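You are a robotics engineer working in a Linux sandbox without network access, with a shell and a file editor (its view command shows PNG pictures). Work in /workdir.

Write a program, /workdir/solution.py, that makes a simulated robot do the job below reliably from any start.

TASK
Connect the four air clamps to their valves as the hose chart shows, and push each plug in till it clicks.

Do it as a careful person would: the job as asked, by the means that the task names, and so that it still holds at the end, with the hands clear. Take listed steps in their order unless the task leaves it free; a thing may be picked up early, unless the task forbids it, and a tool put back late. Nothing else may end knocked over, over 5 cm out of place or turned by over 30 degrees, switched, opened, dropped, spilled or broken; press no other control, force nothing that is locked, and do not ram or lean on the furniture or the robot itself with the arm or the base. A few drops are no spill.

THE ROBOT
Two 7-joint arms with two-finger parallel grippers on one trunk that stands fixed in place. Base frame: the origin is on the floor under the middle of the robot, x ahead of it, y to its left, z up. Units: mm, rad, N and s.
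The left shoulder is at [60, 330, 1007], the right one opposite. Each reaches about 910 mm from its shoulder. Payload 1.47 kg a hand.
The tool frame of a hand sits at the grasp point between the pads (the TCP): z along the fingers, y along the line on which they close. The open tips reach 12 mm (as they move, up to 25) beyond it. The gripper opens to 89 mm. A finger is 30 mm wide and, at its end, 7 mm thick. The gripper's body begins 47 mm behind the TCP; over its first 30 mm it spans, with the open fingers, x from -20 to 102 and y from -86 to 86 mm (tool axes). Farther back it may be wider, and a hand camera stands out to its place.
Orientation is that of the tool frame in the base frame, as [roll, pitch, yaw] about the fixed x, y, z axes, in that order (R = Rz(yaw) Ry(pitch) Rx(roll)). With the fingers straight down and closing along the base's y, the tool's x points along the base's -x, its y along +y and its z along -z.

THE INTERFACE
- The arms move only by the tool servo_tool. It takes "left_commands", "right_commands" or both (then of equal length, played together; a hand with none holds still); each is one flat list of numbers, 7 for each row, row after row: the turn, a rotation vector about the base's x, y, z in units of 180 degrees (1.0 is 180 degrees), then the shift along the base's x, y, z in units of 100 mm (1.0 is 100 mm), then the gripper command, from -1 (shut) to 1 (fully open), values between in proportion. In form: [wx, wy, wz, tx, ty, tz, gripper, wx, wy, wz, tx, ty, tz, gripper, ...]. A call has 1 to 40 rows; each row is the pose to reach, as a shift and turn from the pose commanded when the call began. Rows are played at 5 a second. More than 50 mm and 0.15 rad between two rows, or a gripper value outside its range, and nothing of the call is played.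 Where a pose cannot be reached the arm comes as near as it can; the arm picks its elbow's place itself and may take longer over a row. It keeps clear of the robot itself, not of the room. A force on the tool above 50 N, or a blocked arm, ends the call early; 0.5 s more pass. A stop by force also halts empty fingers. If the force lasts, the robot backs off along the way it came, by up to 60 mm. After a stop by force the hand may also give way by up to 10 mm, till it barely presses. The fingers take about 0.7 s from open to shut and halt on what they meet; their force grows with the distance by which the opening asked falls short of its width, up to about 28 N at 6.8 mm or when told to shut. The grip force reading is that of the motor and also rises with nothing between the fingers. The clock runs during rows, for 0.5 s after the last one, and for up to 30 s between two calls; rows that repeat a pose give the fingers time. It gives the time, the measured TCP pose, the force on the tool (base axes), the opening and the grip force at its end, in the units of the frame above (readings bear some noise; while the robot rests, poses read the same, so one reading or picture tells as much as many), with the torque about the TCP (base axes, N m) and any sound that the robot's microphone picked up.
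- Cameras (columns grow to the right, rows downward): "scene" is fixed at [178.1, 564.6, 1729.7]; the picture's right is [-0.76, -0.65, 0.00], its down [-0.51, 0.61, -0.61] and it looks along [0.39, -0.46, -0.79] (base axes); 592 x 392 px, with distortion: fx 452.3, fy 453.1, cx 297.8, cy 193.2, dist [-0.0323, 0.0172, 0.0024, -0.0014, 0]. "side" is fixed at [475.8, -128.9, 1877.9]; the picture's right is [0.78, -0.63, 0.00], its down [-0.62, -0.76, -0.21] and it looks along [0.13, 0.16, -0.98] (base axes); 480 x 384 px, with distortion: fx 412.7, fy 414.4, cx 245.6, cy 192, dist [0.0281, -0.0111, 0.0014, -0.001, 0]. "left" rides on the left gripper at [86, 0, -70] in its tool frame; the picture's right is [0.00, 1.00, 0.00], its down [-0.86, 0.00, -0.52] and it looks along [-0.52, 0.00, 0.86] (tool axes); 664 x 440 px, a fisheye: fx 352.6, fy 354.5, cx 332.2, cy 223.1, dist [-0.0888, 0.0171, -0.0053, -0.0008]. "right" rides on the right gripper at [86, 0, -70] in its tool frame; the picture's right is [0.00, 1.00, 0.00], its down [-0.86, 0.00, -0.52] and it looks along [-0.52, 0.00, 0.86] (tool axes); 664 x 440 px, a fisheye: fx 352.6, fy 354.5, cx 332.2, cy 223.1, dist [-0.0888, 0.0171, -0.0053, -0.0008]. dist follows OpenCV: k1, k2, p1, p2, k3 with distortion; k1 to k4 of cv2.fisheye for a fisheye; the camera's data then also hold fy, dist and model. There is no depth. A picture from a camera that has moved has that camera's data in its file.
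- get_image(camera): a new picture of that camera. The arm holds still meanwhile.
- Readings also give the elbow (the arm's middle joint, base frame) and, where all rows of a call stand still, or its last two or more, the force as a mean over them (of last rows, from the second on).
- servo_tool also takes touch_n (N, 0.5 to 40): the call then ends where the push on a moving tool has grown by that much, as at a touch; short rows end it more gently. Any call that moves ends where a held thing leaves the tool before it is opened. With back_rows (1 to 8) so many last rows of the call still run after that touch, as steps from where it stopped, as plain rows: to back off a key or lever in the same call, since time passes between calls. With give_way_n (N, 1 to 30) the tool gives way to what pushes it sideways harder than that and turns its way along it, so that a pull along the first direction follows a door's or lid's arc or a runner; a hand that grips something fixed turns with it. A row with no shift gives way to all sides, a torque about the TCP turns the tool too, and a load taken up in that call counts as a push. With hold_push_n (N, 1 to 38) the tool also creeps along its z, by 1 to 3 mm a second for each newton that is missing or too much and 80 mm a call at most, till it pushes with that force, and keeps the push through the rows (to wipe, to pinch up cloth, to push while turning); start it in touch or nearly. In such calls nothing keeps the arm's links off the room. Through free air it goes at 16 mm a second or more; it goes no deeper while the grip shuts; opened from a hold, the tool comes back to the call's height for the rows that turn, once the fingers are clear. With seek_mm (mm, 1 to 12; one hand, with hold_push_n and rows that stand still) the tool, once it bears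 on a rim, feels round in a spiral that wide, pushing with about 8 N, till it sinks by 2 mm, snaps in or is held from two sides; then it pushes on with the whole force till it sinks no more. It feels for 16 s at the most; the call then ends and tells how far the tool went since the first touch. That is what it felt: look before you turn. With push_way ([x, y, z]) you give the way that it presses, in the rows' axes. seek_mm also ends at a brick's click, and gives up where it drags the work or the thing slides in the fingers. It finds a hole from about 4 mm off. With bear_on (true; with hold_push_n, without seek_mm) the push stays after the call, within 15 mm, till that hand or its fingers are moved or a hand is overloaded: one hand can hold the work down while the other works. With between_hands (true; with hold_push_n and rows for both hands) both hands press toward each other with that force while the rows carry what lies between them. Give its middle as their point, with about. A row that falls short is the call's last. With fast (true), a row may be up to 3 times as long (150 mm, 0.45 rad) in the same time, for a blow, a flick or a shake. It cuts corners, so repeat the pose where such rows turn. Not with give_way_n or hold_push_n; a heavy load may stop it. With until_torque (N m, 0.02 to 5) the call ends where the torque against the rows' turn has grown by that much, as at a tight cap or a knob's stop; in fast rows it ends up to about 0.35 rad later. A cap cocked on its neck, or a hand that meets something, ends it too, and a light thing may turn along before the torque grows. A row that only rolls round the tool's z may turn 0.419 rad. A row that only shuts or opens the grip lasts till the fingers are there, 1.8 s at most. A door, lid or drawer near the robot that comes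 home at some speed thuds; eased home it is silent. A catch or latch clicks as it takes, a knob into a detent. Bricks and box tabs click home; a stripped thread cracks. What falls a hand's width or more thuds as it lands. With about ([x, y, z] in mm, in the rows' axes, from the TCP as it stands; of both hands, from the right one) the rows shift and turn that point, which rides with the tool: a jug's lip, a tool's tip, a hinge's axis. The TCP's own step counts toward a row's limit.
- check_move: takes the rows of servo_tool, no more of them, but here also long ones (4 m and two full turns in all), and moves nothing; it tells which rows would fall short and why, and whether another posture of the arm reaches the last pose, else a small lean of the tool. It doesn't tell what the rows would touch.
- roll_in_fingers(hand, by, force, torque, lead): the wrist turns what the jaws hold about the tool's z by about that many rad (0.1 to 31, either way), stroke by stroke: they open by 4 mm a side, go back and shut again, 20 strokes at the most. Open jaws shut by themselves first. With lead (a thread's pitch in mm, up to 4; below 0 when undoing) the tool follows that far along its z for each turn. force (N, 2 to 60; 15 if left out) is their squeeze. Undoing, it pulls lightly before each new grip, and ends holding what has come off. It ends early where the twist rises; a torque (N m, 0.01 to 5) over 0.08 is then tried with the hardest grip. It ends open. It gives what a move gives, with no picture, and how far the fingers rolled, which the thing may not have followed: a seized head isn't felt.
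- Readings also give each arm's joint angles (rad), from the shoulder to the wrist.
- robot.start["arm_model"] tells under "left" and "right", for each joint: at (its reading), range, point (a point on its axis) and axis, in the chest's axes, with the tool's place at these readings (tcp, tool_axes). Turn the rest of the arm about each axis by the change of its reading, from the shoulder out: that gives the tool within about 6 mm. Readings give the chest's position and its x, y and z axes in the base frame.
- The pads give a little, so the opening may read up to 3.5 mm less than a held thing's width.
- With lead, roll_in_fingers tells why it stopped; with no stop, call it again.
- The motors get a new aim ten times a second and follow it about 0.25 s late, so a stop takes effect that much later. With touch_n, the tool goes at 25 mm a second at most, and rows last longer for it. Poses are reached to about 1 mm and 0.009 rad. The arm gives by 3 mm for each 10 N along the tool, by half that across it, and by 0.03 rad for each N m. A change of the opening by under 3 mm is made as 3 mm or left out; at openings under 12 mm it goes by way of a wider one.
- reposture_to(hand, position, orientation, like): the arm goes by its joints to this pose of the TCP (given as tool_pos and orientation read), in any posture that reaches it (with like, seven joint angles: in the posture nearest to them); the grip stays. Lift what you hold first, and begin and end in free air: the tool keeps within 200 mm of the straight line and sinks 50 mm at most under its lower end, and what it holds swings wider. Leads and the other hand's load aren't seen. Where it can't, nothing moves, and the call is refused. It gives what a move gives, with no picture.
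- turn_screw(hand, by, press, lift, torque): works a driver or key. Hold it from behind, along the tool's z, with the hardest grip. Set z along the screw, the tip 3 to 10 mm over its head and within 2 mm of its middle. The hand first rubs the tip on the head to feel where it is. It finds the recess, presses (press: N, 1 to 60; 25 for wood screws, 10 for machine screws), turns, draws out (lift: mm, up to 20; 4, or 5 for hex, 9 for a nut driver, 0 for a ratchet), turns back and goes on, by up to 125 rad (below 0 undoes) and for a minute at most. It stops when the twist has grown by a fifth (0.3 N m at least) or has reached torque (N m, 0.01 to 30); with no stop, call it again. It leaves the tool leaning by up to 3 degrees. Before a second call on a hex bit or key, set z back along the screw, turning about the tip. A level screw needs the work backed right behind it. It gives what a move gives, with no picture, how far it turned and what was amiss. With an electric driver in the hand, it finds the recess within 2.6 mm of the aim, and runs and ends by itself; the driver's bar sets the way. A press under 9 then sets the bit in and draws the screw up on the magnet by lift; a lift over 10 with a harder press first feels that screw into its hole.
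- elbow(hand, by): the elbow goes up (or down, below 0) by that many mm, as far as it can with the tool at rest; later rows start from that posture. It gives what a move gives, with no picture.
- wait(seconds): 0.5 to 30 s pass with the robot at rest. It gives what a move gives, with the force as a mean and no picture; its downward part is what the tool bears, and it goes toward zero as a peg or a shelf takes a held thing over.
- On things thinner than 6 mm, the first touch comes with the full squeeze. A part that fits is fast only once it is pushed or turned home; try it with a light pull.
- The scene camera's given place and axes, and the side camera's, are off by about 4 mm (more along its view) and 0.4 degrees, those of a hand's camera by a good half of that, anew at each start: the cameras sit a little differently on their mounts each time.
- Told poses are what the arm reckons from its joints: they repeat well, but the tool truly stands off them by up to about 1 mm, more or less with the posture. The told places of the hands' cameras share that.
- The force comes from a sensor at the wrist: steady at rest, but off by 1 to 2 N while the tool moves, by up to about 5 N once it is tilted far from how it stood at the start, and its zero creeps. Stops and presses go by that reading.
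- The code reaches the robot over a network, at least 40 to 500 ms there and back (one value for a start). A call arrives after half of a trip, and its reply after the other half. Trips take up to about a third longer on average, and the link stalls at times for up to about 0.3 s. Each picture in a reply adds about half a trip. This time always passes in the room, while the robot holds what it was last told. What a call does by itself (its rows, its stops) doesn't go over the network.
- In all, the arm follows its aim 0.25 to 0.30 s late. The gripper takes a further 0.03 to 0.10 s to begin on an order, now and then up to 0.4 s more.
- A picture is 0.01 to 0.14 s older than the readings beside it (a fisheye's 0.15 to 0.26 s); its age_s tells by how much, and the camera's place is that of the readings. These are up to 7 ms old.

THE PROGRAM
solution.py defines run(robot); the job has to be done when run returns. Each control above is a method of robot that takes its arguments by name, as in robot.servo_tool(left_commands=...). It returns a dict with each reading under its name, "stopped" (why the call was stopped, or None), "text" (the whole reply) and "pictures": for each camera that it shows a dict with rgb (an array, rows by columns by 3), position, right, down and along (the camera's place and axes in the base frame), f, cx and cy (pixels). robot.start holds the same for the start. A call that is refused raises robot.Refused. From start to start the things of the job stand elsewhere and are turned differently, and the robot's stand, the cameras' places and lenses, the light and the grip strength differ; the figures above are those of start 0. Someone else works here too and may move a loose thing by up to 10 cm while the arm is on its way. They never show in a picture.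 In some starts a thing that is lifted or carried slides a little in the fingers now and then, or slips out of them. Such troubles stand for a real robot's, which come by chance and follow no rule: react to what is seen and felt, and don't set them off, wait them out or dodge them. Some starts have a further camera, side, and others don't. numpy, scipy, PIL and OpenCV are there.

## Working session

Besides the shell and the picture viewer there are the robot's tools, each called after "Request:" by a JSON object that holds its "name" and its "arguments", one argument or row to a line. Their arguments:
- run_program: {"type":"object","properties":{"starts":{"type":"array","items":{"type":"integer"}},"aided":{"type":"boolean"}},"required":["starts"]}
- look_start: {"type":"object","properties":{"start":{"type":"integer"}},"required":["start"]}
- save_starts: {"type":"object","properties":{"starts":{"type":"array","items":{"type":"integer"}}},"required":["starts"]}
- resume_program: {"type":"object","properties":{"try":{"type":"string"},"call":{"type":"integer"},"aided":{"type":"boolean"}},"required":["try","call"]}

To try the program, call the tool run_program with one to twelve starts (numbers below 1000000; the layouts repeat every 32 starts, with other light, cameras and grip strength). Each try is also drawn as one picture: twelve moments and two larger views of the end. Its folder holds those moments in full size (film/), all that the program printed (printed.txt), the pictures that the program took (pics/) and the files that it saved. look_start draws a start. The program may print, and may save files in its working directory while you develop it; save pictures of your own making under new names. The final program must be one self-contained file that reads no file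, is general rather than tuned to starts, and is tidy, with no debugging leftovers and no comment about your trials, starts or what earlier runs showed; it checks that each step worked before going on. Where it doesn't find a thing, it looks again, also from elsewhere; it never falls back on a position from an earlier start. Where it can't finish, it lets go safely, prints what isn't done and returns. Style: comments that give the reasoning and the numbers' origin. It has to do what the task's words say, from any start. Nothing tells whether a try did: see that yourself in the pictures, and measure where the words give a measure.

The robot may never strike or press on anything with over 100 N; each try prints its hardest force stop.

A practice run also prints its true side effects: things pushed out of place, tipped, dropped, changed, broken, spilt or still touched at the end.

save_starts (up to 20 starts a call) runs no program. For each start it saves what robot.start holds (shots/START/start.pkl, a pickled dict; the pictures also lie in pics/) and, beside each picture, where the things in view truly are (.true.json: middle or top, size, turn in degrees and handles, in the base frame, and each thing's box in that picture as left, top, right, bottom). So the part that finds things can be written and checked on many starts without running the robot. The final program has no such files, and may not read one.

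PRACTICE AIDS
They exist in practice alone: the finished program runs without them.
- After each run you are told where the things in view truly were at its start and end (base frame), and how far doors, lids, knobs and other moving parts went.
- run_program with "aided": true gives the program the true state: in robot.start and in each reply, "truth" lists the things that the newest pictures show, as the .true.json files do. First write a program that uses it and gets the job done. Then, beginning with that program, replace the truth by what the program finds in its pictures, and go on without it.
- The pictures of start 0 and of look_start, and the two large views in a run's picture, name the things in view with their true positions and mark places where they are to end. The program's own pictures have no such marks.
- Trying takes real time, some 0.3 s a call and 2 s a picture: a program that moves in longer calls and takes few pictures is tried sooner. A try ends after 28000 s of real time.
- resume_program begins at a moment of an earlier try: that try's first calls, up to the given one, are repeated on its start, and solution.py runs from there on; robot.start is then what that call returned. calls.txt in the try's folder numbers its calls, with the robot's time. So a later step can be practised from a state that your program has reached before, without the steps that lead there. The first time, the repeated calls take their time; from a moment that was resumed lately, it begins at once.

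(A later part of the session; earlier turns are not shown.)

```bash
cd /workdir && cat src/h_hand.py
```

```text
# ------------------------------------------------------------------ handling

# Places (toward the camera, sideways) at which a port's hole is felt for. The camera
# cannot see how a held plug lies toward or away from it, so that way comes first.
FEELING = ((0, 0), (4, 0), (-4, 0), (8, 0), (-8, 0), (0, 0), (0, 4), (0, -4), (12, 0), (-12, 0), (0, 8), (0, -8))
SAFE_HEIGHT = 190.0         # finger tips over the bench between steps: over the hoses' arches


class Hand(Arm):
    """An arm that gets about the room, looks, and handles plugs."""

    def __init__(self, robot, name, room):
        super().__init__(robot, name)
        self.room = room

    def lack(self, pose):
        """How far a pose's finger tips are under the safe height."""
        return self.room.bench + SAFE_HEIGHT - (pose[0] + FINGER_TIP * pose[1][:, 2])[2]

    def overhead(self, pose):
        """Poses at the safe height over a pose, drawn in more and more for the sake of reach."""
        inward = heading(azimuth(self.pivots[0] - pose[0]))
        return [shifted(pose, max(0, self.lack(pose)) * UP + back * inward) for back in (0, 30, 60, 100)]

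    def rise(self):
        if self.lack((self.pos, self.axes)) > 10:
            poses = self.overhead((self.pos, self.axes))
            self.travel(next((p for p in poses if self.room.track(self, self.joints, [p], 0) is not None), poses[-1]))

    def go(self, pose):
        """Brings the empty hand to a pose from above."""
        self.rise()
        postures = (self.room.posture(self, p) for p in self.overhead(pose))
        above = next((joints for joints in postures if joints is not None), None)
        if above is None:
            raise Setback(f"the {self.name} arm cannot reach a pose")
        if not self.room.swing_is_clear(self, self.joints, above):
            # Drawn in and up, the hand can turn as it likes.
            for joints in (self.joints, above):
                self.swing(np.r_[joints[0], 0.0, -0.3, 1.5, 0.0, 1.3, joints[6]])
        self.swing(above)
        self.travel(pose)

    def park(self):
        self.go((np.array([380.0, 520.0 * self.side, 1080.0]), frame(-UP, [0, -self.side, 0])))

    def look_from(self, eye, target, top):
        """A picture from eye; the hand rolls a little where the wrist needs that."""
        eye, target = np.array(eye, float), np.array(target, float)
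        poses = [aimed(eye, target, turn(unit(eye - target) * roll) @ top)
                 for roll in (0, 0.25, -0.25, 0.5, -0.5, 0.8, -0.8)]
        self.go(next((p for p in poses if self.room.posture(self, p) is not None), poses[0]))
        return self.look()

    def port_views(self, middle):
        """Three close pictures of the ports, from places well apart."""
        s = self.side
        near = np.array([middle[0], s * max(s * middle[1], 40), middle[2]])
        self.opening = FULL_OPENING
        return [self.look_from(near + eye, middle, top) for eye, top in (
            ([-110, 30 * s, 235], [-1, -0.5 * s, 0]), ([-30, 70 * s, 260], [0, -s, 0]), ([10, 0, 260], [1, 0, 0]))]

    def find_plate(self):
        """Finds the ports, and this hand's camera error, from four different views."""
        s = self.side
        for y in (50, -150, 250, 0):
            view = self.look_from([500, s * max(y + 30, 0), BENCH_GUESS + 340], [660, s * y, BENCH_GUESS], [-1, 0, 0])
            pose = search_plate(view)
            if pose is None:
                continue
            plate, mount, agreeing = fit_plate([view] + self.port_views(pose[:3]), pose)
            # Of the 64 holes, the fingers and glare hide only a few.
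            if agreeing >= 44:
                # Each arm keeps its own plate, which takes up that arm's own errors.
                self.plate, self.mount = plate, mount
                self.room.plate, self.room.bench = plate, plate.bench
                return
        raise Setback("the plate with the ports was not found")

    def read_chart(self):
        """Finds the chart behind the plate; returns each valve's clamp."""
        centre = self.plate.centre
        for eye, aside in (([-130, 60, 260], 0), ([-60, -60, 240], -120), ([-60, 160, 240], 160), ([-200, 100, 300], 0)):
            view = self.look_from(centre + np.multiply(eye, [1, self.side, 1]), centre + [330, aside * self.side, 130], -UP)
            chart = find_chart(view, self.plate)
            clamps = chart and chart.read(view)
            if clamps:
                self.room.chart = chart
                return clamps
        raise Setback("the hose chart could not be read")

    def survey(self, shift):
        """Maps this arm's side of the bench from two pictures taken from one point."""
        centre, s = self.plate.centre, self.side
        below = np.array([centre[0] + 20, centre[1] + 280 * s, self.plate.bench])
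        eye = below + 340 * UP + np.multiply(shift, [1, s, 1])
        poses = [aimed(eye, below + [0, s * y, 0], np.array([0, -s, 0])) for y in (170, -50)]
        self.go(poses[0])
        self.set_opening(FULL_OPENING)
        views = [self.look()]
        self.travel(poses[1])
        views.append(self.look())
        return Map(views, self.plate, (centre[0] - 220, centre[0] + 300), sorted([centre[1], centre[1] + 620 * s]))

    # On the bench

    def touch_down(self, pose, opening=GRASP_OPENING):
        """Sets the open fingers' corner on the bench, whose height is known to 1 mm."""
        self.set_opening(opening)
        self.travel(shifted(pose, 25 * UP), shifted(pose, 10 * UP), rest=1)
        self.travel(shifted(pose, -1.5 * UP), step=3)

    def tow(self, take, poses, by_plug):
        self.set_opening(GRASP_OPENING)
        self.go(shifted(take, 60 * UP))
        self.touch_down(take)
        (self.shut_on_plug if by_plug else self.shut_on_hose)()
        self.travel(*poses, step=20)
        self.set_opening(GRASP_OPENING)

    def shut_on_hose(self):
        self.set_opening(0)
        # The hose is 4 mm thick, and the pads give by 1 mm.
        if not 1 < self.width < 5.5:
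            raise Setback(f"the fingers shut to {self.width} mm, which is not one hose")

    def shut_on_plug(self):
        self.set_opening(0)
        # The hexagon is 11 mm over its flats and 12.7 mm over its corners; the reading may be 1 mm off.
        if not 10.2 < self.width < 13.9:
            raise Setback(f"the fingers shut to {self.width} mm, which is not the plug alone")

    def inspect(self, grasp):
        """The plug as two close looks show it: their parallax tells how high its neck is."""
        (x, y, _), plug = grasp.found.neck, grasp.found
        sightings, slopes = [], []
        for move, look in zip((self.go, self.travel), grasp.looks):
            move(self.drawn_in(look))
            close = Map([self.look()], self.plate, (x - 70, x + 70), (y - 70, y + 70), 0.5)
            seen = [p for p in close.plugs(0.2) if p.colour == plug.colour and p.distance(plug) < 14]
            if not seen:
                raise Setback("the plug is no longer there")
            sightings.append(seen[0])
            slopes.append((close.eye - seen[0].neck) / (close.eye - seen[0].neck)[2])
        spread = slopes[0] - slopes[1]
        # The 1.5 mm taken off are the measure's noise; most plugs lie flat.
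        height = np.clip((sightings[1].neck - sightings[0].neck) @ spread / (spread @ spread + 0.01), 0, 20)
        height = min(height, max(0, 2 * (height - 1.5)))
        # A lifted plug rests on its hexagon's front edge, and from 18 degrees on, on its nipple.
        # The hand presses the rising hose down as it comes, which takes a third of that tilt back.
        tilt = np.interp(height, [0, 7, 12.7, 20], np.radians([0, 18, 30, 45])) * 2 / 3
        neck = (sightings[0].neck + sightings[1].neck + height * (slopes[0] + slopes[1])) / 2
        return Plug(plug.colour, neck, azimuth(sightings[0].way + sightings[1].way), plug.score, tilt)

    def pick(self, grasp):
        """Takes a plug after a close look at it; returns the grasp as it was made."""
        made = Grasp(self.inspect(grasp), self.plate.bench, grasp.slant, grasp.skew)
        self.touch_down(made.pose, made.opening)
        self.shut_on_plug()
        return made

    def slide(self, grasp, colour):
        """How much farther out than reckoned the camera sees the plug's boot; None if that is hidden."""
        view = self.look()
        along = np.arange(-26, 32, 0.25)
        spots = (grasp.tip + 4.5 * grasp.front + np.multiply.outer(along - PLUG_TIP, grasp.way)[:, None]
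                 + np.multiply.outer([-11, 11, -2.7, 0, 2.7], [0, 1, 0]))
        tint = warmth(view.sample(view.rgb, self.pos + spots @ self.axes.T)) * (1 if colour == "yellow" else -1)
        paint = ramp(tint, 0.2, 0.45)
        # The other colour, or this one on the fingers as well, is a hose that passes in front.
        shown = (1 - paint[:, :2].max(1)) * (1 - ramp(-tint[:, 2:], 0.3, 0.5).max(1))
        # The boot is 9 mm of paint before 15 mm of steel; its face looks 0.7 mm farther out than it is.
        fits = np.correlate((paint[:, 2:].mean(1) - 0.5) * shown, np.r_[np.full(36, 1 / 36), np.full(60, -1 / 60)], "valid")
        face = fits.argmax() + 36
        return along[face] - 0.7 if fits.max() > 0.45 and shown[face - 8:face + 12].mean() > 0.7 else None

    def sight(self, grasp, colour, pushed):
        """Corrects where the plug's tip is taken to be."""
        # A grasp lets a plug work out by up to 8 mm, and only a push drives it far in: more is a hose in the view.
        grasp.tip = grasp.tip + np.clip(self.slide(grasp, colour) or 0, -12 if pushed else -3, 8) * grasp.way

    # At the port

    def depth(self, grasp, mouth):
        return mouth[2] - (self.pos + self.axes @ grasp.tip)[2]

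    def lean(self, by, load):
        """Presses down by that many mm more (about 1 N each) and yields to the side load.

        The arm gives mostly in its shoulder. Turning the aim about the shoulder
        makes up for just that, where aiming straight down would bend the plug.
        """
        lever = self.pos - self.pivots[0]
        spin = unit(np.cross(UP, lever)) * by / np.hypot(*lever[:2])
        shift = np.cross(spin, lever) + 0.1 * load * [1, 1, 0]
        count = int(abs(by) / 2.5) + 1
        self.send([(spin * k / count, shift * k / count) for k in range(1, count + 1)])

    def ease(self, rest):
        """Takes the load off the hand, so that it doesn't jump when it opens."""
        for _ in range(4):
            load = self.force - rest
            if abs(load[2]) < 2.5 and np.linalg.norm(load) < 4.5:
                break
            self.lean(-0.8 * load[2], load)

    def stir(self, grasp, mouth, front):
        """Circles the nipple just over the port, to push off a hose that sags onto it.

        Such a hose would be pinched under the hexagon. 11 mm out, it drops between the collars.
        """
        axes = np.array([heading(front), heading(front + np.pi / 2)])
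        standing = np.reshape([self.plate.mouth(port) for port in self.room.filled], (-1, 3))
        path = [mouth + 8 * UP, mouth + 1.5 * UP]
        for angle in front + np.arange(10) * np.pi / 4:
            for radius in (11, 8, 5, 0):
                point = mouth + radius * heading(angle) + 1.5 * UP
                # The fingers, as far up as a standing plug reaches, cover this box.
                if (box_distance((standing - point) @ axes.T, [-8, -14], [45, 14]).min(initial=9) > 8
                        and self.room.posture(self, grasp.upright(point, front), 2, self.joints) is not None):
                    break
            path.append(point)
        self.travel(*[grasp.upright(point, front) for point in path + [mouth + 1.5 * UP]], step=6)

    def seat(self, grasp, aim, front):
        """Sets the nipple down at the aim with 11 N; returns the force at rest, and its way since the first touch."""
        self.travel(grasp.upright(aim + 4 * UP, front))
        self.travel(grasp.upright(aim + 3 * UP, front), rest=2)
        rest, touched = self.force, None
        for _ in range(16):
            load, depth = self.force - rest, self.depth(grasp, aim)
            # From 6 mm down, it is the hexagon that meets the collar.
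            if touched is None and load[2] > 1.5 and depth < 6:
                touched = self.pos
            if load[2] > 11 or depth > HOME_DEPTH:
                break
            if touched is None:
                self.send([(np.zeros(3), -2 * UP)])
            else:
                self.lean(3, load)
        return rest, np.zeros(3) if touched is None else self.pos - touched

    def push(self, grasp, mouth, rest):
        """Leans on the plug; tells whether it clicked and then bore a firm push, as it does right down.

        The click takes about 20 N. A hand that gets deeper than the plug can go is slipping on it.
        """
        firm = False
        for _ in range(16):
            load = self.force - rest
            if self.depth(grasp, mouth) > HOME_DEPTH + 1:
                break
            firm = self.heard("snap") and load[2] > 22
            if firm or load[2] > 30:
                break
            self.lean(4 if load[2] < 16 else 2.5, load)
        self.ease(rest)
        return firm

    def regrip(self, grasp, mouth):
        """Takes the standing plug anew, deeper between the pads, where they hold 30 N rather than 18."""
        axes = self.axes
        self.set_opening(19)
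        # This point of the fingers goes this high over the mouth, which leaves them 8 mm to the collar.
        point, height = (([-FINGER_HALF, 0, FINGER_TIP - 12], 8) if grasp.crosswise
                         else ([-3, 0, FINGER_TIP], max(13, 9 + 5 * np.tan(grasp.slant))))
        self.travel((mouth + height * UP - axes @ point, axes), step=8, rest=2)
        rest = self.force
        self.shut_on_plug()
        # A plug that is seated but not home stands about 5.5 mm deep.
        grasp.tip = (mouth - 5.5 * UP - self.pos) @ self.axes
        return rest

    @staticmethod
    def doorway(pose, front):
        """Poses that lead the open fingers off a standing plug, away from its hose."""
        return [shifted(pose, 25 * heading(front) + 25 * UP), shifted(pose, 50 * heading(front) + 90 * UP)]

    def is_in_hole(self, rest):
        """Whether the held plug's nipple is in a port, tried by a wiggle of 4 mm each way along the closing line.

        In the hole, the hand gets 1.5 mm far at most; on the collar or beside it, 3 mm at least.
        """
        side, places = self.axes[:, 1], []
        # The first shift also takes out the side load that is there, at about 0.8 mm for each N.
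        for shift in (4 + 0.8 * (self.force - rest) @ side, -8, 4):
            self.send([(np.zeros(3), shift * side)] * 2)
            places.append(self.pos @ side)
        return places[0] - places[1] < 2.2

    def straightened(self, grasp, mouth, front):
        """A corrected grasp if the place where the hole was found shows that the plug has turned in the fingers.

        Pushed in at over 13 degrees, a plug jams, and topples when it is let go.
        """
        # The arm's give puts the hand 1 mm ahead even when the plug is upright.
        off = (self.pos + self.axes @ grasp.tip - mouth) @ heading(front) - 1
        for share in (1, 0.75, 0.5) if abs(off) > 3.5 else ():
            better = grasp.pivoted(share * np.arctan(off / PIVOT))
            if self.room.posture(self, better.upright(mouth - HOME_DEPTH * UP, front), 2, self.joints) is not None:
                return better
        return None

    def press_home(self, grasp, mouth, rest):
        """Pushes in a plug whose nipple is in its port; tells whether it clicked."""
        self.push(grasp, mouth, rest)
        # In the first hold the fingers can meet the collar just after the click, so the last push is from a new one.
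        for _ in range(3):
            # A plug that has been levered out again would fall if it were let go.
            if not self.heard("snap") and not self.is_in_hole(rest):
                break
            rest = self.regrip(grasp, mouth)
            if self.push(grasp, mouth, rest):
                break
        return self.heard("snap")

    def plug_in(self, grasp, front, port):
        """Feels for the port under the held plug and pushes the plug home."""
        mouth = self.plate.mouth(port)
        places = [mouth + ahead * heading(front) + aside * heading(front + np.pi / 2) for ahead, aside in FEELING]
        aims, finds, seated = list(places), 0, True
        for _ in FEELING:
            if self.width < 8:
                raise Setback("the plug slipped out of the fingers")
            if seated:
                self.sight(grasp, port[2], finds > 0)
                self.stir(grasp, mouth, front)
            aim = aims.pop(0)
            self.forget("snap")
            rest, way = self.seat(grasp, aim, front)
            self.ease(rest)
            seated = self.is_in_hole(rest)
            straight = seated and finds < 2 and self.straightened(grasp, mouth, front)
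            if seated and not straight and self.press_home(grasp, mouth, rest):
                return
            self.travel((self.pos + (self.depth(grasp, mouth) + (20 if seated else 7)) * UP, self.axes), step=6)
            if straight:
                grasp, aims = straight, list(places)
            elif not seated and -way[2] > 6 and np.hypot(*way[:2]) > 1:
                # It slid down the collar's edge, straight away from the hole, which lies 8.5 mm from there.
                aims.insert(0, aim - 8.5 * heading(azimuth(way)))
            finds += seated
            if finds == 4:
                break
        raise Setback("the plug did not go in")

    def insert(self, grasp, route, front, port):
        """Carries the held plug along the route, pushes it home and lets go."""
        try:
            self.travel(*route, step=30)
            self.plug_in(grasp, front, port)
        except Setback:
            # Rather than dropped where it is, the plug is taken back the way it came.
            if self.width > 8:
                nearest = np.argmin([np.linalg.norm(pos - self.pos) for pos, _ in route])
                self.follow(route[nearest::-1], 30)
            raise
        self.room.filled.add(port)
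        self.set_opening(22)
        self.travel(*self.doorway((self.pos, self.axes), front), step=20)
        if grasp.crosswise:
            # A level hand has its elbow out, and from there a move by the joints would dip to the plate.
            self.travel(self.drawn_in((self.pos + 60 * UP, frame(-UP, -heading(front)))))

    def unplug(self, pose, front, port):
        doorway = self.doorway(pose, front)
        self.set_opening(24)
        self.go(doorway[1])
        self.travel(doorway[0], pose, step=12)
        self.shut_on_plug()
        self.travel(shifted(pose, 35 * UP), step=5)
        if self.width < 8:
            raise Setback("the fingers slipped off a standing plug")
        self.room.filled.discard(port)
        self.forget("pop")
```

Request:
{"name": "run_program", "arguments": {
  "starts": [3,12,13],
  "aided": true
}}

```text
start 3: the program ran to its end; ended at 812 s after 677 calls; force stops 0; side effects: none; picture: runs/049_start3/film.png
truly, at the start (base frame, mm): blue hose middle [580.0, 359.0, 743.0]; blue hose plug middle [589.0, 252.0, 746.0], turned 85.0 degrees; blue hose plug middle [551.0, 256.0, 746.0], turned 84.0 degrees; yellow hose middle [560.0, -381.0, 743.0]; yellow hose plug middle [617.0, -290.0, 746.0], turned 68.0 degrees; yellow hose plug middle [581.0, -276.0, 746.0], turned 68.0 degrees; blue hose middle [705.0, -355.0, 743.0]; blue hose plug middle [701.0, -248.0, 746.0], turned 102.0 degrees; blue hose plug middle [664.0, -256.0, 746.0], turned 102.0 degrees; yellow hose middle [653.0, 314.0, 743.0]; yellow hose plug middle [686.0, 212.0, 746.0], turned 97.0 degrees; yellow hose plug middle [648.0, 207.0, 746.0], turned 97.0 degrees; blue hose middle [787.0, 343.0, 743.0]; blue hose plug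 middle [778.0, 237.0, 746.0], turned -106.0 degrees; blue hose plug middle [738.0, 246.0, 746.0], turned 2.0 degrees; yellow hose middle [764.0, -397.0, 743.0]
truly, at the end (base frame, mm): blue hose middle [594.0, 329.0, 752.0]; blue hose plug middle [544.0, 301.0, 746.0], turned 172.0 degrees; blue hose plug middle [577.0, 444.0, 746.0], turned 10.0 degrees; yellow hose middle [560.0, -381.0, 743.0]; yellow hose plug middle [617.0, -290.0, 746.0], turned 68.0 degrees; yellow hose plug middle [581.0, -276.0, 746.0], turned 68.0 degrees; blue hose middle [705.0, -355.0, 743.0]; blue hose plug middle [701.0, -248.0, 746.0], turned 102.0 degrees; blue hose plug middle [664.0, -256.0, 746.0], turned 102.0 degrees; yellow hose middle [701.0, -1.0, 825.0]; yellow hose plug middle [625.0, 81.0, 806.0], turned 174.0 degrees; yellow hose plug middle [712.0, -79.0, 806.0], turned 96.0 degrees; blue hose middle [787.0, 343.0, 743.0]; blue hose plug middle [778.0, 237.0, 746.0], turned -106.0 degrees; blue hose plug middle [738.0, 246.0, 746.0], turned 2.0 degrees; yellow hose middle [764.0, -397.0, 743.0]
C1y sl35 spoil 12 . . . | off -5.2 z20 t11 sl38 . | off 0.1 z18 t1 - OK
V3y sl35 spoil -17 . . | off 5.1 z20 t14 sl42 . | off 0.3 z18 t2 - OK
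C1b sl35 spoil -12 . . . . . . . . . . . | off 0.3 z16 t4 - .
trying again: the plug did not go in
C1b sl35 spoil 17 . . . . . . . . . . . | off -3.3 z13 t21 sl28 .
trying again: the plug did not go in
end t=812 real=1150 calls=677

start 12: the program ran to its end; ended at 822 s after 660 calls; force stops 0; side effects: none; picture: runs/049_start12/film.png
truly, at the start (base frame, mm): blue hose middle [641.0, 351.0, 743.0]; blue hose plug middle [625.0, 245.0, 746.0], turned 73.0 degrees; blue hose plug middle [589.0, 257.0, 746.0], turned 64.0 degrees; yellow hose middle [539.0, -370.0, 743.0]; yellow hose plug middle [604.0, -284.0, 746.0], turned 63.0 degrees; yellow hose plug middle [570.0, -267.0, 746.0], turned 63.0 degrees; blue hose middle [723.0, -386.0, 743.0]; blue hose plug middle [698.0, -281.0, 746.0], turned 114.0 degrees; blue hose plug middle [663.0, -297.0, 746.0], turned 113.0 degrees; yellow hose middle [707.0, 352.0, 743.0]; yellow hose plug middle [706.0, 245.0, 746.0], turned 52.0 degrees; yellow hose plug middle [669.0, 252.0, 746.0], turned 37.0 degrees; blue hose middle [803.0, 208.0, 743.0]; blue hose plug middle [834.0, 103.0, 746.0], turned 97.0 degrees; blue hose plug middle [797.0, 108.0, 746.0], turned 73.0 degrees; yellow hose middle [760.0, -220.0, 743.0]
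truly, at the end (base frame, mm): blue hose middle [698.0, 46.0, 815.0]; blue hose plug middle [625.0, 118.0, 806.0], turned -156.0 degrees; blue hose plug middle [711.0, -42.0, 806.0], turned 154.0 degrees; yellow hose middle [539.0, -370.0, 743.0]; yellow hose plug middle [604.0, -284.0, 746.0], turned 63.0 degrees; yellow hose plug middle [570.0, -267.0, 746.0], turned 63.0 degrees; blue hose middle [723.0, -386.0, 743.0]; blue hose plug middle [698.0, -281.0, 746.0], turned 114.0 degrees; blue hose plug middle [663.0, -297.0, 746.0], turned 113.0 degrees; yellow hose middle [683.0, 144.0, 788.0]; yellow hose plug middle [625.0, 82.0, 806.0], turned -179.0 degrees; yellow hose plug middle [667.0, 260.0, 746.0], turned -55.0 degrees; blue hose middle [803.0, 208.0, 743.0]; blue hose plug middle [834.0, 103.0, 746.0], turned 97.0 degrees; blue hose plug middle [797.0, 108.0, 746.0], turned 73.0 degrees; yellow hose middle [760.0, -220.0, 743.0]
C1b sl35 spoil 12 . . . . | off -6.2 z18 t19 sl40 . | off 0.9 z17 t3 - OK
V3b sl35 spoil -17 . . | off 5.5 z18 t16 sl41 . . | off 4.2 z19 t8 - OK
C1y sl35 spoil -12 . . | off 4.3 z19 t9 - OK
V3y sl35 spoil 17 . . . . . . . . . . . .
trying again: the plug did not go in
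end t=822 real=1097 calls=660

start 13: the program ran to its end; ended at 751 s after 471 calls; force stops 0; side effects: none; picture: runs/049_start13/film.png
truly, at the start (base frame, mm): blue hose middle [555.0, 297.0, 743.0]; blue hose plug middle [619.0, 211.0, 746.0], turned 117.0 degrees; blue hose plug middle [585.0, 194.0, 746.0], turned 116.0 degrees; yellow hose middle [529.0, -368.0, 743.0]; yellow hose plug middle [592.0, -282.0, 746.0], turned 64.0 degrees; yellow hose plug middle [558.0, -265.0, 746.0], turned 64.0 degrees; blue hose middle [683.0, -369.0, 743.0]; blue hose plug middle [685.0, -266.0, 746.0], turned 38.0 degrees; blue hose plug middle [648.0, -266.0, 746.0], turned 109.0 degrees; yellow hose middle [688.0, 323.0, 743.0]; yellow hose plug middle [704.0, 217.0, 746.0], turned 88.0 degrees; yellow hose plug middle [666.0, 218.0, 746.0], turned 88.0 degrees; blue hose middle [786.0, 196.0, 743.0]; blue hose plug middle [823.0, 92.0, 746.0], turned 98.0 degrees; blue hose plug middle [785.0, 93.0, 746.0], turned 81.0 degrees; yellow hose middle [809.0, -283.0, 747.0]
truly, at the end (base frame, mm): blue hose middle [698.0, 224.0, 753.0]; blue hose plug middle [624.0, 163.0, 748.0], turned 179.0 degrees; blue hose plug middle [633.0, 315.0, 746.0], turned 37.0 degrees; yellow hose middle [529.0, -368.0, 743.0]; yellow hose plug middle [592.0, -282.0, 746.0], turned 64.0 degrees; yellow hose plug middle [558.0, -265.0, 746.0], turned 64.0 degrees; blue hose middle [683.0, -369.0, 743.0]; blue hose plug middle [685.0, -266.0, 746.0], turned 38.0 degrees; blue hose plug middle [648.0, -266.0, 746.0], turned 109.0 degrees; yellow hose middle [707.0, 7.0, 829.0]; yellow hose plug middle [627.0, 81.0, 807.0], turned -166.0 degrees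; yellow hose plug middle [711.0, -78.0, 806.0], turned 124.0 degrees; blue hose middle [584.0, 213.0, 779.0]; blue hose plug middle [625.0, 118.0, 806.0], turned -162.0 degrees; blue hose plug middle [467.0, 269.0, 689.0], turned 96.0 degrees; yellow hose middle [809.0, -283.0, 747.0]
C1y sl35 spoil 12 . . . | off -5.3 z19 t14 sl38 . | off 0.7 z17 t1 - OK
V3y sl35 spoil -17 . . . . | off 8.4 z18 t19 sl35 . | off 0.9 z17 t0 - OK
C1b sl35 spoil -12 . . | off 4.0 z20 t10 -
trying again: the fingers shut to 0.0 mm, which is not the plug alone
C1b sl35 spoil 17 . . . | off -5.6 z18 t16 sl33 . | off 0.6 z17 t3 - OK
end t=750 real=896 calls=471
```

```bash
cd /workdir && cat src/i_job.py src/f_room.py
```

```text
# ------------------------------------------------------------------- the job

# Shifts of the survey's eye (ahead, outward, up), for another look after a setback.
VIEWPOINTS = ((0, 0, 0), (-70, 40, -40), (30, -50, -50))
# Headings (degrees) to lay a towed plug in. A far one that points at the robot cannot be turned to the first ones.
STAGING_ANGLES = ((90, 60, 30, 0), (120,), (150,))
PATIENCE = 24               # steps without a new plug home before the job is given up; untangling takes several


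def clutter(bench, plug):
    """How much of other hoses and plugs lies where the fingers take a plug, 0 to 1.

    A hose along the fingers' way reads 1, one across it 0.2, and one over the plug thrice that.
    """
    pose, paint = np.r_[plug.neck[:2], plug.angle], np.maximum(*bench.colour.values())
    return max(weight * bench.spots(image, pose, lattice(np.arange(3, 20), (side,)))
               for image, sides, weight in ((paint, range(-18, 19, 2), 1), (paint, (0,), 3),
                                            (bench.steel, (-17, -14, 14, 17), 1))
               for side in sides)


def is_free(bench, plug):
    """Whether a plug can be taken as it lies.

    A hose across the first 70 mm of its own would be caught between that and the fingers, and come along.
    """
    return clutter(bench, plug) < 0.4 and bench.uncovered(plug) > 70


def is_covered(bench, own):
    """Whether the hose with these plugs lies under another one, which it would then take along."""
    return any(bench.uncovered(plug) < HOSE_LENGTH for plug in own)


def awkwardness(bench, plug, own, side):
    """How likely trouble is if a hose, whose plugs are own, is taken by this plug; 0 for a hose that lies alone."""
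    # A hose that bends outward from its port stays as it is laid; the other way it springs about.
    springy = side * bench.fold(plug) > 0
    return (12 * clutter(bench, plug) + 6 * max(clutter(bench, p) for p in own) + 8 * (not is_free(bench, plug))
            + 4 * (2 - len(own)) + 6 * is_covered(bench, own) + 4 * springy)


def hoses(bench, plugs):
    """The plugs of one colour in groups, as the hoses most likely join them."""
    costs = {(i, j): bench.pair_cost(plugs[i], plugs[j]) for i, j in itertools.combinations(range(len(plugs)), 2)}
    choices = [pairs for count in range(3) for pairs in itertools.combinations(costs, count)
               if len({i for pair in pairs for i in pair}) == 2 * count]
    best = min(choices, key=lambda pairs: sum(costs[pair] - 24 for pair in pairs))
    groups = [[plugs[i] for i in pair] for pair in best]
    # False finds score under 0.45.
    return groups + [[p] for p in plugs if p.score > 0.45 and not any(p in group for group in groups)]


def free_end(bench, plugs, anchor, spare):
    """The plug whose hose comes from the anchor, or None.

    Taking a plug of the colour's other hose would join the wrong ports, so a choice also
    has to account for that hose, whose plugs were last seen as spare. Costs are as in a trace.
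    """
    def moved(plug):
        return min([8] + [plug.distance(old) / 5 for old in spare])

    def rest_cost(rest):
        ways = [(24 if spare else 0, ())]
        if spare:
            ways += [(14 + moved(p), (p,)) for p in rest]
            ways += [((moved(a) + moved(b) + bench.pair_cost(a, b)) / 2, (a, b)) for a, b in itertools.combinations(rest, 2)]
        return min(cost + 15 * sum(p.score > 0.45 and p not in used for p in rest) for cost, used in ways)

    options = [(10 + rest_cost(plugs), 0, None)]
    for plug in plugs:
        if plug.score > 0.35 and np.linalg.norm(plug.neck - anchor) < HOSE_LENGTH + 20:
            cost = 6 * (1 - plug.score) + 8 - moved(plug) + bench.anchor_cost(plug, anchor) / 2
            options.append((cost + rest_cost([p for p in plugs if p is not plug]), len(options), plug))
    return min(options)[2]


class Job:
    def __init__(self, robot):
        self.room = Room()
        self.hands = {name: Hand(robot, name, self.room) for name in ("left", "right")}
        self.busy = self.hands["right"]
        self.links = []     # (hand, outer port, inner port), in the order of work
        self.spare = {}     # for a hand and a colour, the plugs of the hose not yet taken
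        self.laid = {}      # for an outer port, the directions that its hose was laid in so far
        self.setbacks = 0
        self.tows = 0

    def use(self, hand):
        """Gives the bench to one hand at a time."""
        if hand is not self.busy:
            self.busy.park()
            self.busy = hand

    def begin(self, hand, bench, links):
        """Takes the easiest hose for one of the links and plugs it into the outer port."""
        planner, plugs, options = Planner(hand, self.room), bench.plugs(), []
        for link in links:
            mine = [p for p in plugs if p.colour == link[0][2]][:5]
            # A plug in the outermost port would stand in the way of the hose from the one beside it.
            outermost = link[0][2] == ("blue" if hand.side > 0 else "yellow")
            for own in hoses(bench, mine):
                lanes = list(itertools.islice(planner.lanes(bench, link, own), 3))
                errands, spare = [lane.errand for lane in lanes], [p for p in mine if p not in own and p.score > 0.45]
                for plug in own if lanes else []:
                    plan = planner.grasp(plug, errands[0])
                    cost = (awkwardness(bench, plug, own, hand.side) + (1.5 * plan[0].crosswise if plan else 5)
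                            + np.linalg.norm(plug.neck - errands[0].mouth) / 100 + 3 * outermost + lanes[0].crowding / 4)
                    # A hose that has got onto the plate comes first, before others are plugged in over it.
                    options.append((not bench.leads_onto_plate(plug), cost, len(options), plug, own, errands, spare))
        for *_, plug, own, errands, spare in sorted(options):
            self.spare[hand, plug.colour] = spare
            if self.start(hand, bench, plug, own, errands):
                return
        raise Setback("no hose was found within reach and with room to lay it out")

    def start(self, hand, bench, plug, own, errands):
        """Brings a loose hose's plug to its port, or else tows it to a better place; tells whether it could."""
        planner = Planner(hand, self.room)

        def stage(angles, way):
            return self.tow(hand, bench, plug, planner.staging_spots(bench, plug, own, errands[0], angles, way), way)

        # Drawn by its plug, a covered hose hooks the other one; taken at a great skew, a plug sits badly in the fingers.
        if not is_covered(bench, own) and self.bring(hand, bench, plug, errands, (PLAIN, SKEWED)):
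            return True
        if self.tows == 0 and stage(STAGING_ANGLES[0], FOLDED) or self.bring(hand, bench, plug, errands):
            return True
        # A way that has not helped twice gives place to the next.
        ways = np.roll([FOLDED, HUNG, LOW] if bench.leads_onto_plate(plug) else [FOLDED, LOW, HUNG], -(self.tows // 2))
        return any(stage(angles, way) for angles, way in itertools.product(STAGING_ANGLES, ways))

    def finish(self, hand, bench, link):
        """Plugs in the second end of a hose that has its first in one of the link's ports."""
        planner, colour = Planner(hand, self.room), link[0][2]
        plugs = [p for p in bench.plugs() if p.colour == colour]
        plug = None
        if link[0] in self.room.filled:
            plug = free_end(bench, plugs, hand.plate.mouth(link[0]), self.spare[hand, colour])
            if not plug and not self.setbacks:
                raise Setback("a hose's second plug is not in sight")
        if plug and self.bring(hand, bench, plug, [Errand(hand, link[1], link[0])]):
            return
        lanes = list(itertools.islice(planner.lanes(bench, link, [plug] if plug else []), 6))
        # The hose springs back from any other way than straight out from its port.
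        spots = [lane.spot for lane in lanes if plug and lane.spot.distance(plug) > 35]
        if self.tows + self.setbacks < 2 and self.tow(hand, bench, plug, spots, LOW):
            return
        # Wherever the free end has got to, the plugged one can be found: start from that again.
        port = link[0] if link[0] in self.room.filled else link[1]
        # Laid in the same direction as before, the hose would land as before.
        used = self.laid.get(link[0], [])
        for errand, _, _ in sorted(lanes, key=lambda lane: sum(abs(lane.errand.outward - angle) < 0.14 for angle in used)):
            plan = planner.unplugging(port, errand)
            if plan:
                grasp, pose, route, yaw = plan
                hand.unplug(pose, grasp.plug.angle, port)
                self.deliver(hand, grasp, route, yaw, errand)
                return
        raise Setback("a hose's second plug is out of reach")

    def bring(self, hand, bench, plug, errands, grasps=(PLAIN, SKEWED, STRAINED, AWKWARD)):
        """Does one of the errands with a plug if it can be taken where it lies; tells whether it could."""
        planner = Planner(hand, self.room)
        for ways, errand in itertools.product(grasps, errands if is_free(bench, plug) else []):
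            plan = planner.grasp(plug, errand, [way for way in ways if Grasp(plug, hand.plate.bench, *way).has_room(bench)])
            if plan:
                grasp = hand.pick(plan[0])
                yaw = plan[1] + wrap(plug.angle - grasp.found.angle)
                self.deliver(hand, grasp, errand.route(grasp, yaw), yaw, errand)
                return True
        return False

    def deliver(self, hand, grasp, route, yaw, errand):
        hand.insert(grasp, route, grasp.plug.angle + yaw, errand.port)
        self.tows = 0
        if errand.outward is not None:
            self.laid.setdefault(errand.port, []).append(errand.outward)

    def tow(self, hand, bench, plug, spots, way):
        """Tows a plug to one of the spots, if the arm can; tells whether it could."""
        plan = Planner(hand, self.room).tow(bench, plug, spots, way)
        if plan:
            self.tows += 1
            hand.tow(*plan)
        return bool(plan)

    def check_ports(self):
        """Strikes off the plugged ports that are seen to be open."""
        hand = self.busy
        hand.forget("pop")
        scores = plugged(hand.port_views(hand.plate.centre), hand.plate)
        self.room.filled -= {port for port, score in zip(PORTS, scores) if score < -0.2}

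    def step(self):
        """Does the next thing that the ports' state asks for."""
        todo = sorted((l for l in self.links if not self.room.filled >= set(l[1:])),
                      key=lambda l: -len(self.room.filled & set(l[1:])))
        hand, outer, inner = todo[0]
        self.use(hand)
        bench = hand.survey(VIEWPOINTS[self.setbacks % len(VIEWPOINTS)])
        if self.room.filled & {outer, inner}:
            self.finish(hand, bench, (outer, inner))
        else:
            self.begin(hand, bench, [l[1:] for l in todo if l[1][:2] == outer[:2]])

    def share_out(self, clamps):
        """Gives each arm the two valves and clamps nearer to it, and sets the order of work.

        Links that end at an inner valve come first: their hoses are the ones that others sag onto.
        """
        pairs = sorted(enumerate(clamps), key=sum)
        for hand, share in ((self.hands["left"], pairs[:2]), (self.hands["right"], pairs[2:])):
            for valve, clamp in share:
                outer, inner = sorted([("valve", valve), ("clamp", clamp)], key=lambda block: hand.side * block[1])
                self.links += [(hand, (*outer, colour), (*inner, colour)) for colour in COLOURS]
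        # The arm that is farther from the plate begins: it needs the most room for its hand.
        nearer = np.sign(self.room.plate.centre[1])
        self.links.sort(key=lambda link: (link[1][0], nearer * link[0].side * (1 if link[1][0] == "clamp" else -1)))

    def prepare(self):
        for hand in self.hands.values():
            if hand.plate is None:
                self.use(hand)
                hand.find_plate()
        self.share_out(self.busy.read_chart())

    def work(self):
        most, idle = 0, 0
        while len(self.room.filled) < len(PORTS) and idle < PATIENCE:
            try:
                if not self.links:
                    self.prepare()
                # A pop is a plug coming out of its port.
                if self.busy.heard("pop"):
                    self.check_ports()
                self.step()
                self.setbacks = 0
                if len(self.room.filled) == len(PORTS):
                    self.check_ports()
            except Setback as setback:
                print("trying again:", setback)
                self.setbacks += 1
                self.busy.set_opening(GRASP_OPENING)
            idle = 0 if len(self.room.filled) > most else idle + 1
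            most = max(most, len(self.room.filled))

    def leave(self):
        """Takes both hands clear and tells what is not done."""
        for hand in self.hands.values():
            try:
                hand.set_opening(max(hand.opening, GRASP_OPENING))
                if hand is self.busy:
                    hand.park()
            except Setback as setback:
                print("not parked:", setback)
        missing = [f"{row} {block + 1} {colour}" for row, block, colour in PORTS
                   if (row, block, colour) not in self.room.filled]
        if missing:
            print("not done, no plug in:", ", ".join(missing))


def run(robot):
    job = Job(robot)
    try:
        job.work()
    except Setback as setback:
        print("giving up:", setback)
    job.leave()


# ------------------------------------------------------------ keeping clear

class Room:
    """What the arms have to keep clear of: bench, plate, standing plugs and chart."""

    def __init__(self):
        self.plate = None
        self.chart = None
        self.bench = BENCH_GUESS
        self.filled = set()

    def distances(self, points):
        """How far points are from the plate (base, blocks and collars), its standing plugs and the chart."""
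        local = self.plate.local(points)
        gaps = [box_distance(local, [-140, -170, -60], [75, 170, 15 - PORT_HEIGHT]),
                box_distance(local, [-125, -156, -60], [72, 156, -12]),
                box_distance(np.c_[np.abs(local[:, 0]), local[:, 1:]], [35, -146, -60], [52, 146, 0])]
        for port in self.filled:
            mouth = self.plate.mouth(port)
            gaps.append(box_distance(points, mouth - [7, 7, 0], mouth + [7, 7, 40]))
        if self.chart is not None:
            gaps.append(self.chart.distance(points))
        return np.min(gaps, 0)

    def clearance(self, arm, joints):
        """The gap (mm) between an arm, its fingers left out, and the nearest thing."""
        centres, radii = arm.balls(joints)
        if self.plate is None:
            # Before anything is known, allow for things 120 mm tall on the bench.
            return (centres[:, 2] - BENCH_GUESS - 120 - radii).min()
        return (np.minimum(self.distances(centres), centres[:, 2] - self.plate.bench) - radii).min()

    def fingers_fit(self, pose, opening):
        """Whether fingers that are so far open stay off everything but the bench."""
        # The fingers swing as they open, which draws their ends back to 12 mm beyond the TCP.
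        end = np.interp(opening, (0, FULL_OPENING), (FINGER_TIP, 12))
        outside = opening / 2 + 7
        points = lattice(np.linspace(-FINGER_HALF, FINGER_HALF, 3), (-outside, outside), end - np.arange(0, 50, 15))
        return self.distances(pose[0] + points @ pose[1].T).min() > 4

    def posture(self, arm, pose, gap=8, near=None):
        """Joint angles for a pose at which the arm is clear by gap, or None."""
        joints = arm.solve(*pose, near)
        return joints if joints is not None and self.clearance(arm, joints) >= gap else None

    def track(self, arm, joints, poses, gap=8):
        """The posture after going through poses without a change of branch, or None."""
        for pose in poses:
            joints = None if joints is None else self.posture(arm, pose, gap, joints)
        return joints

    def swing_is_clear(self, arm, start, end):
        """Whether a move by the joints keeps well over the bench and the hoses' arches."""
        floor = self.bench + 130
        for joints in np.linspace(start, end, 14)[1:-1]:
            pos, axes, _, _ = arm.forward(joints)
            tip = pos + FINGER_TIP * axes[:, 2]
            if tip[2] < floor or self.clearance(arm, joints) < 35:
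                return False
            if self.chart is not None and self.chart.distance(tip[None])[0] < 50:
                return False
        return True
```

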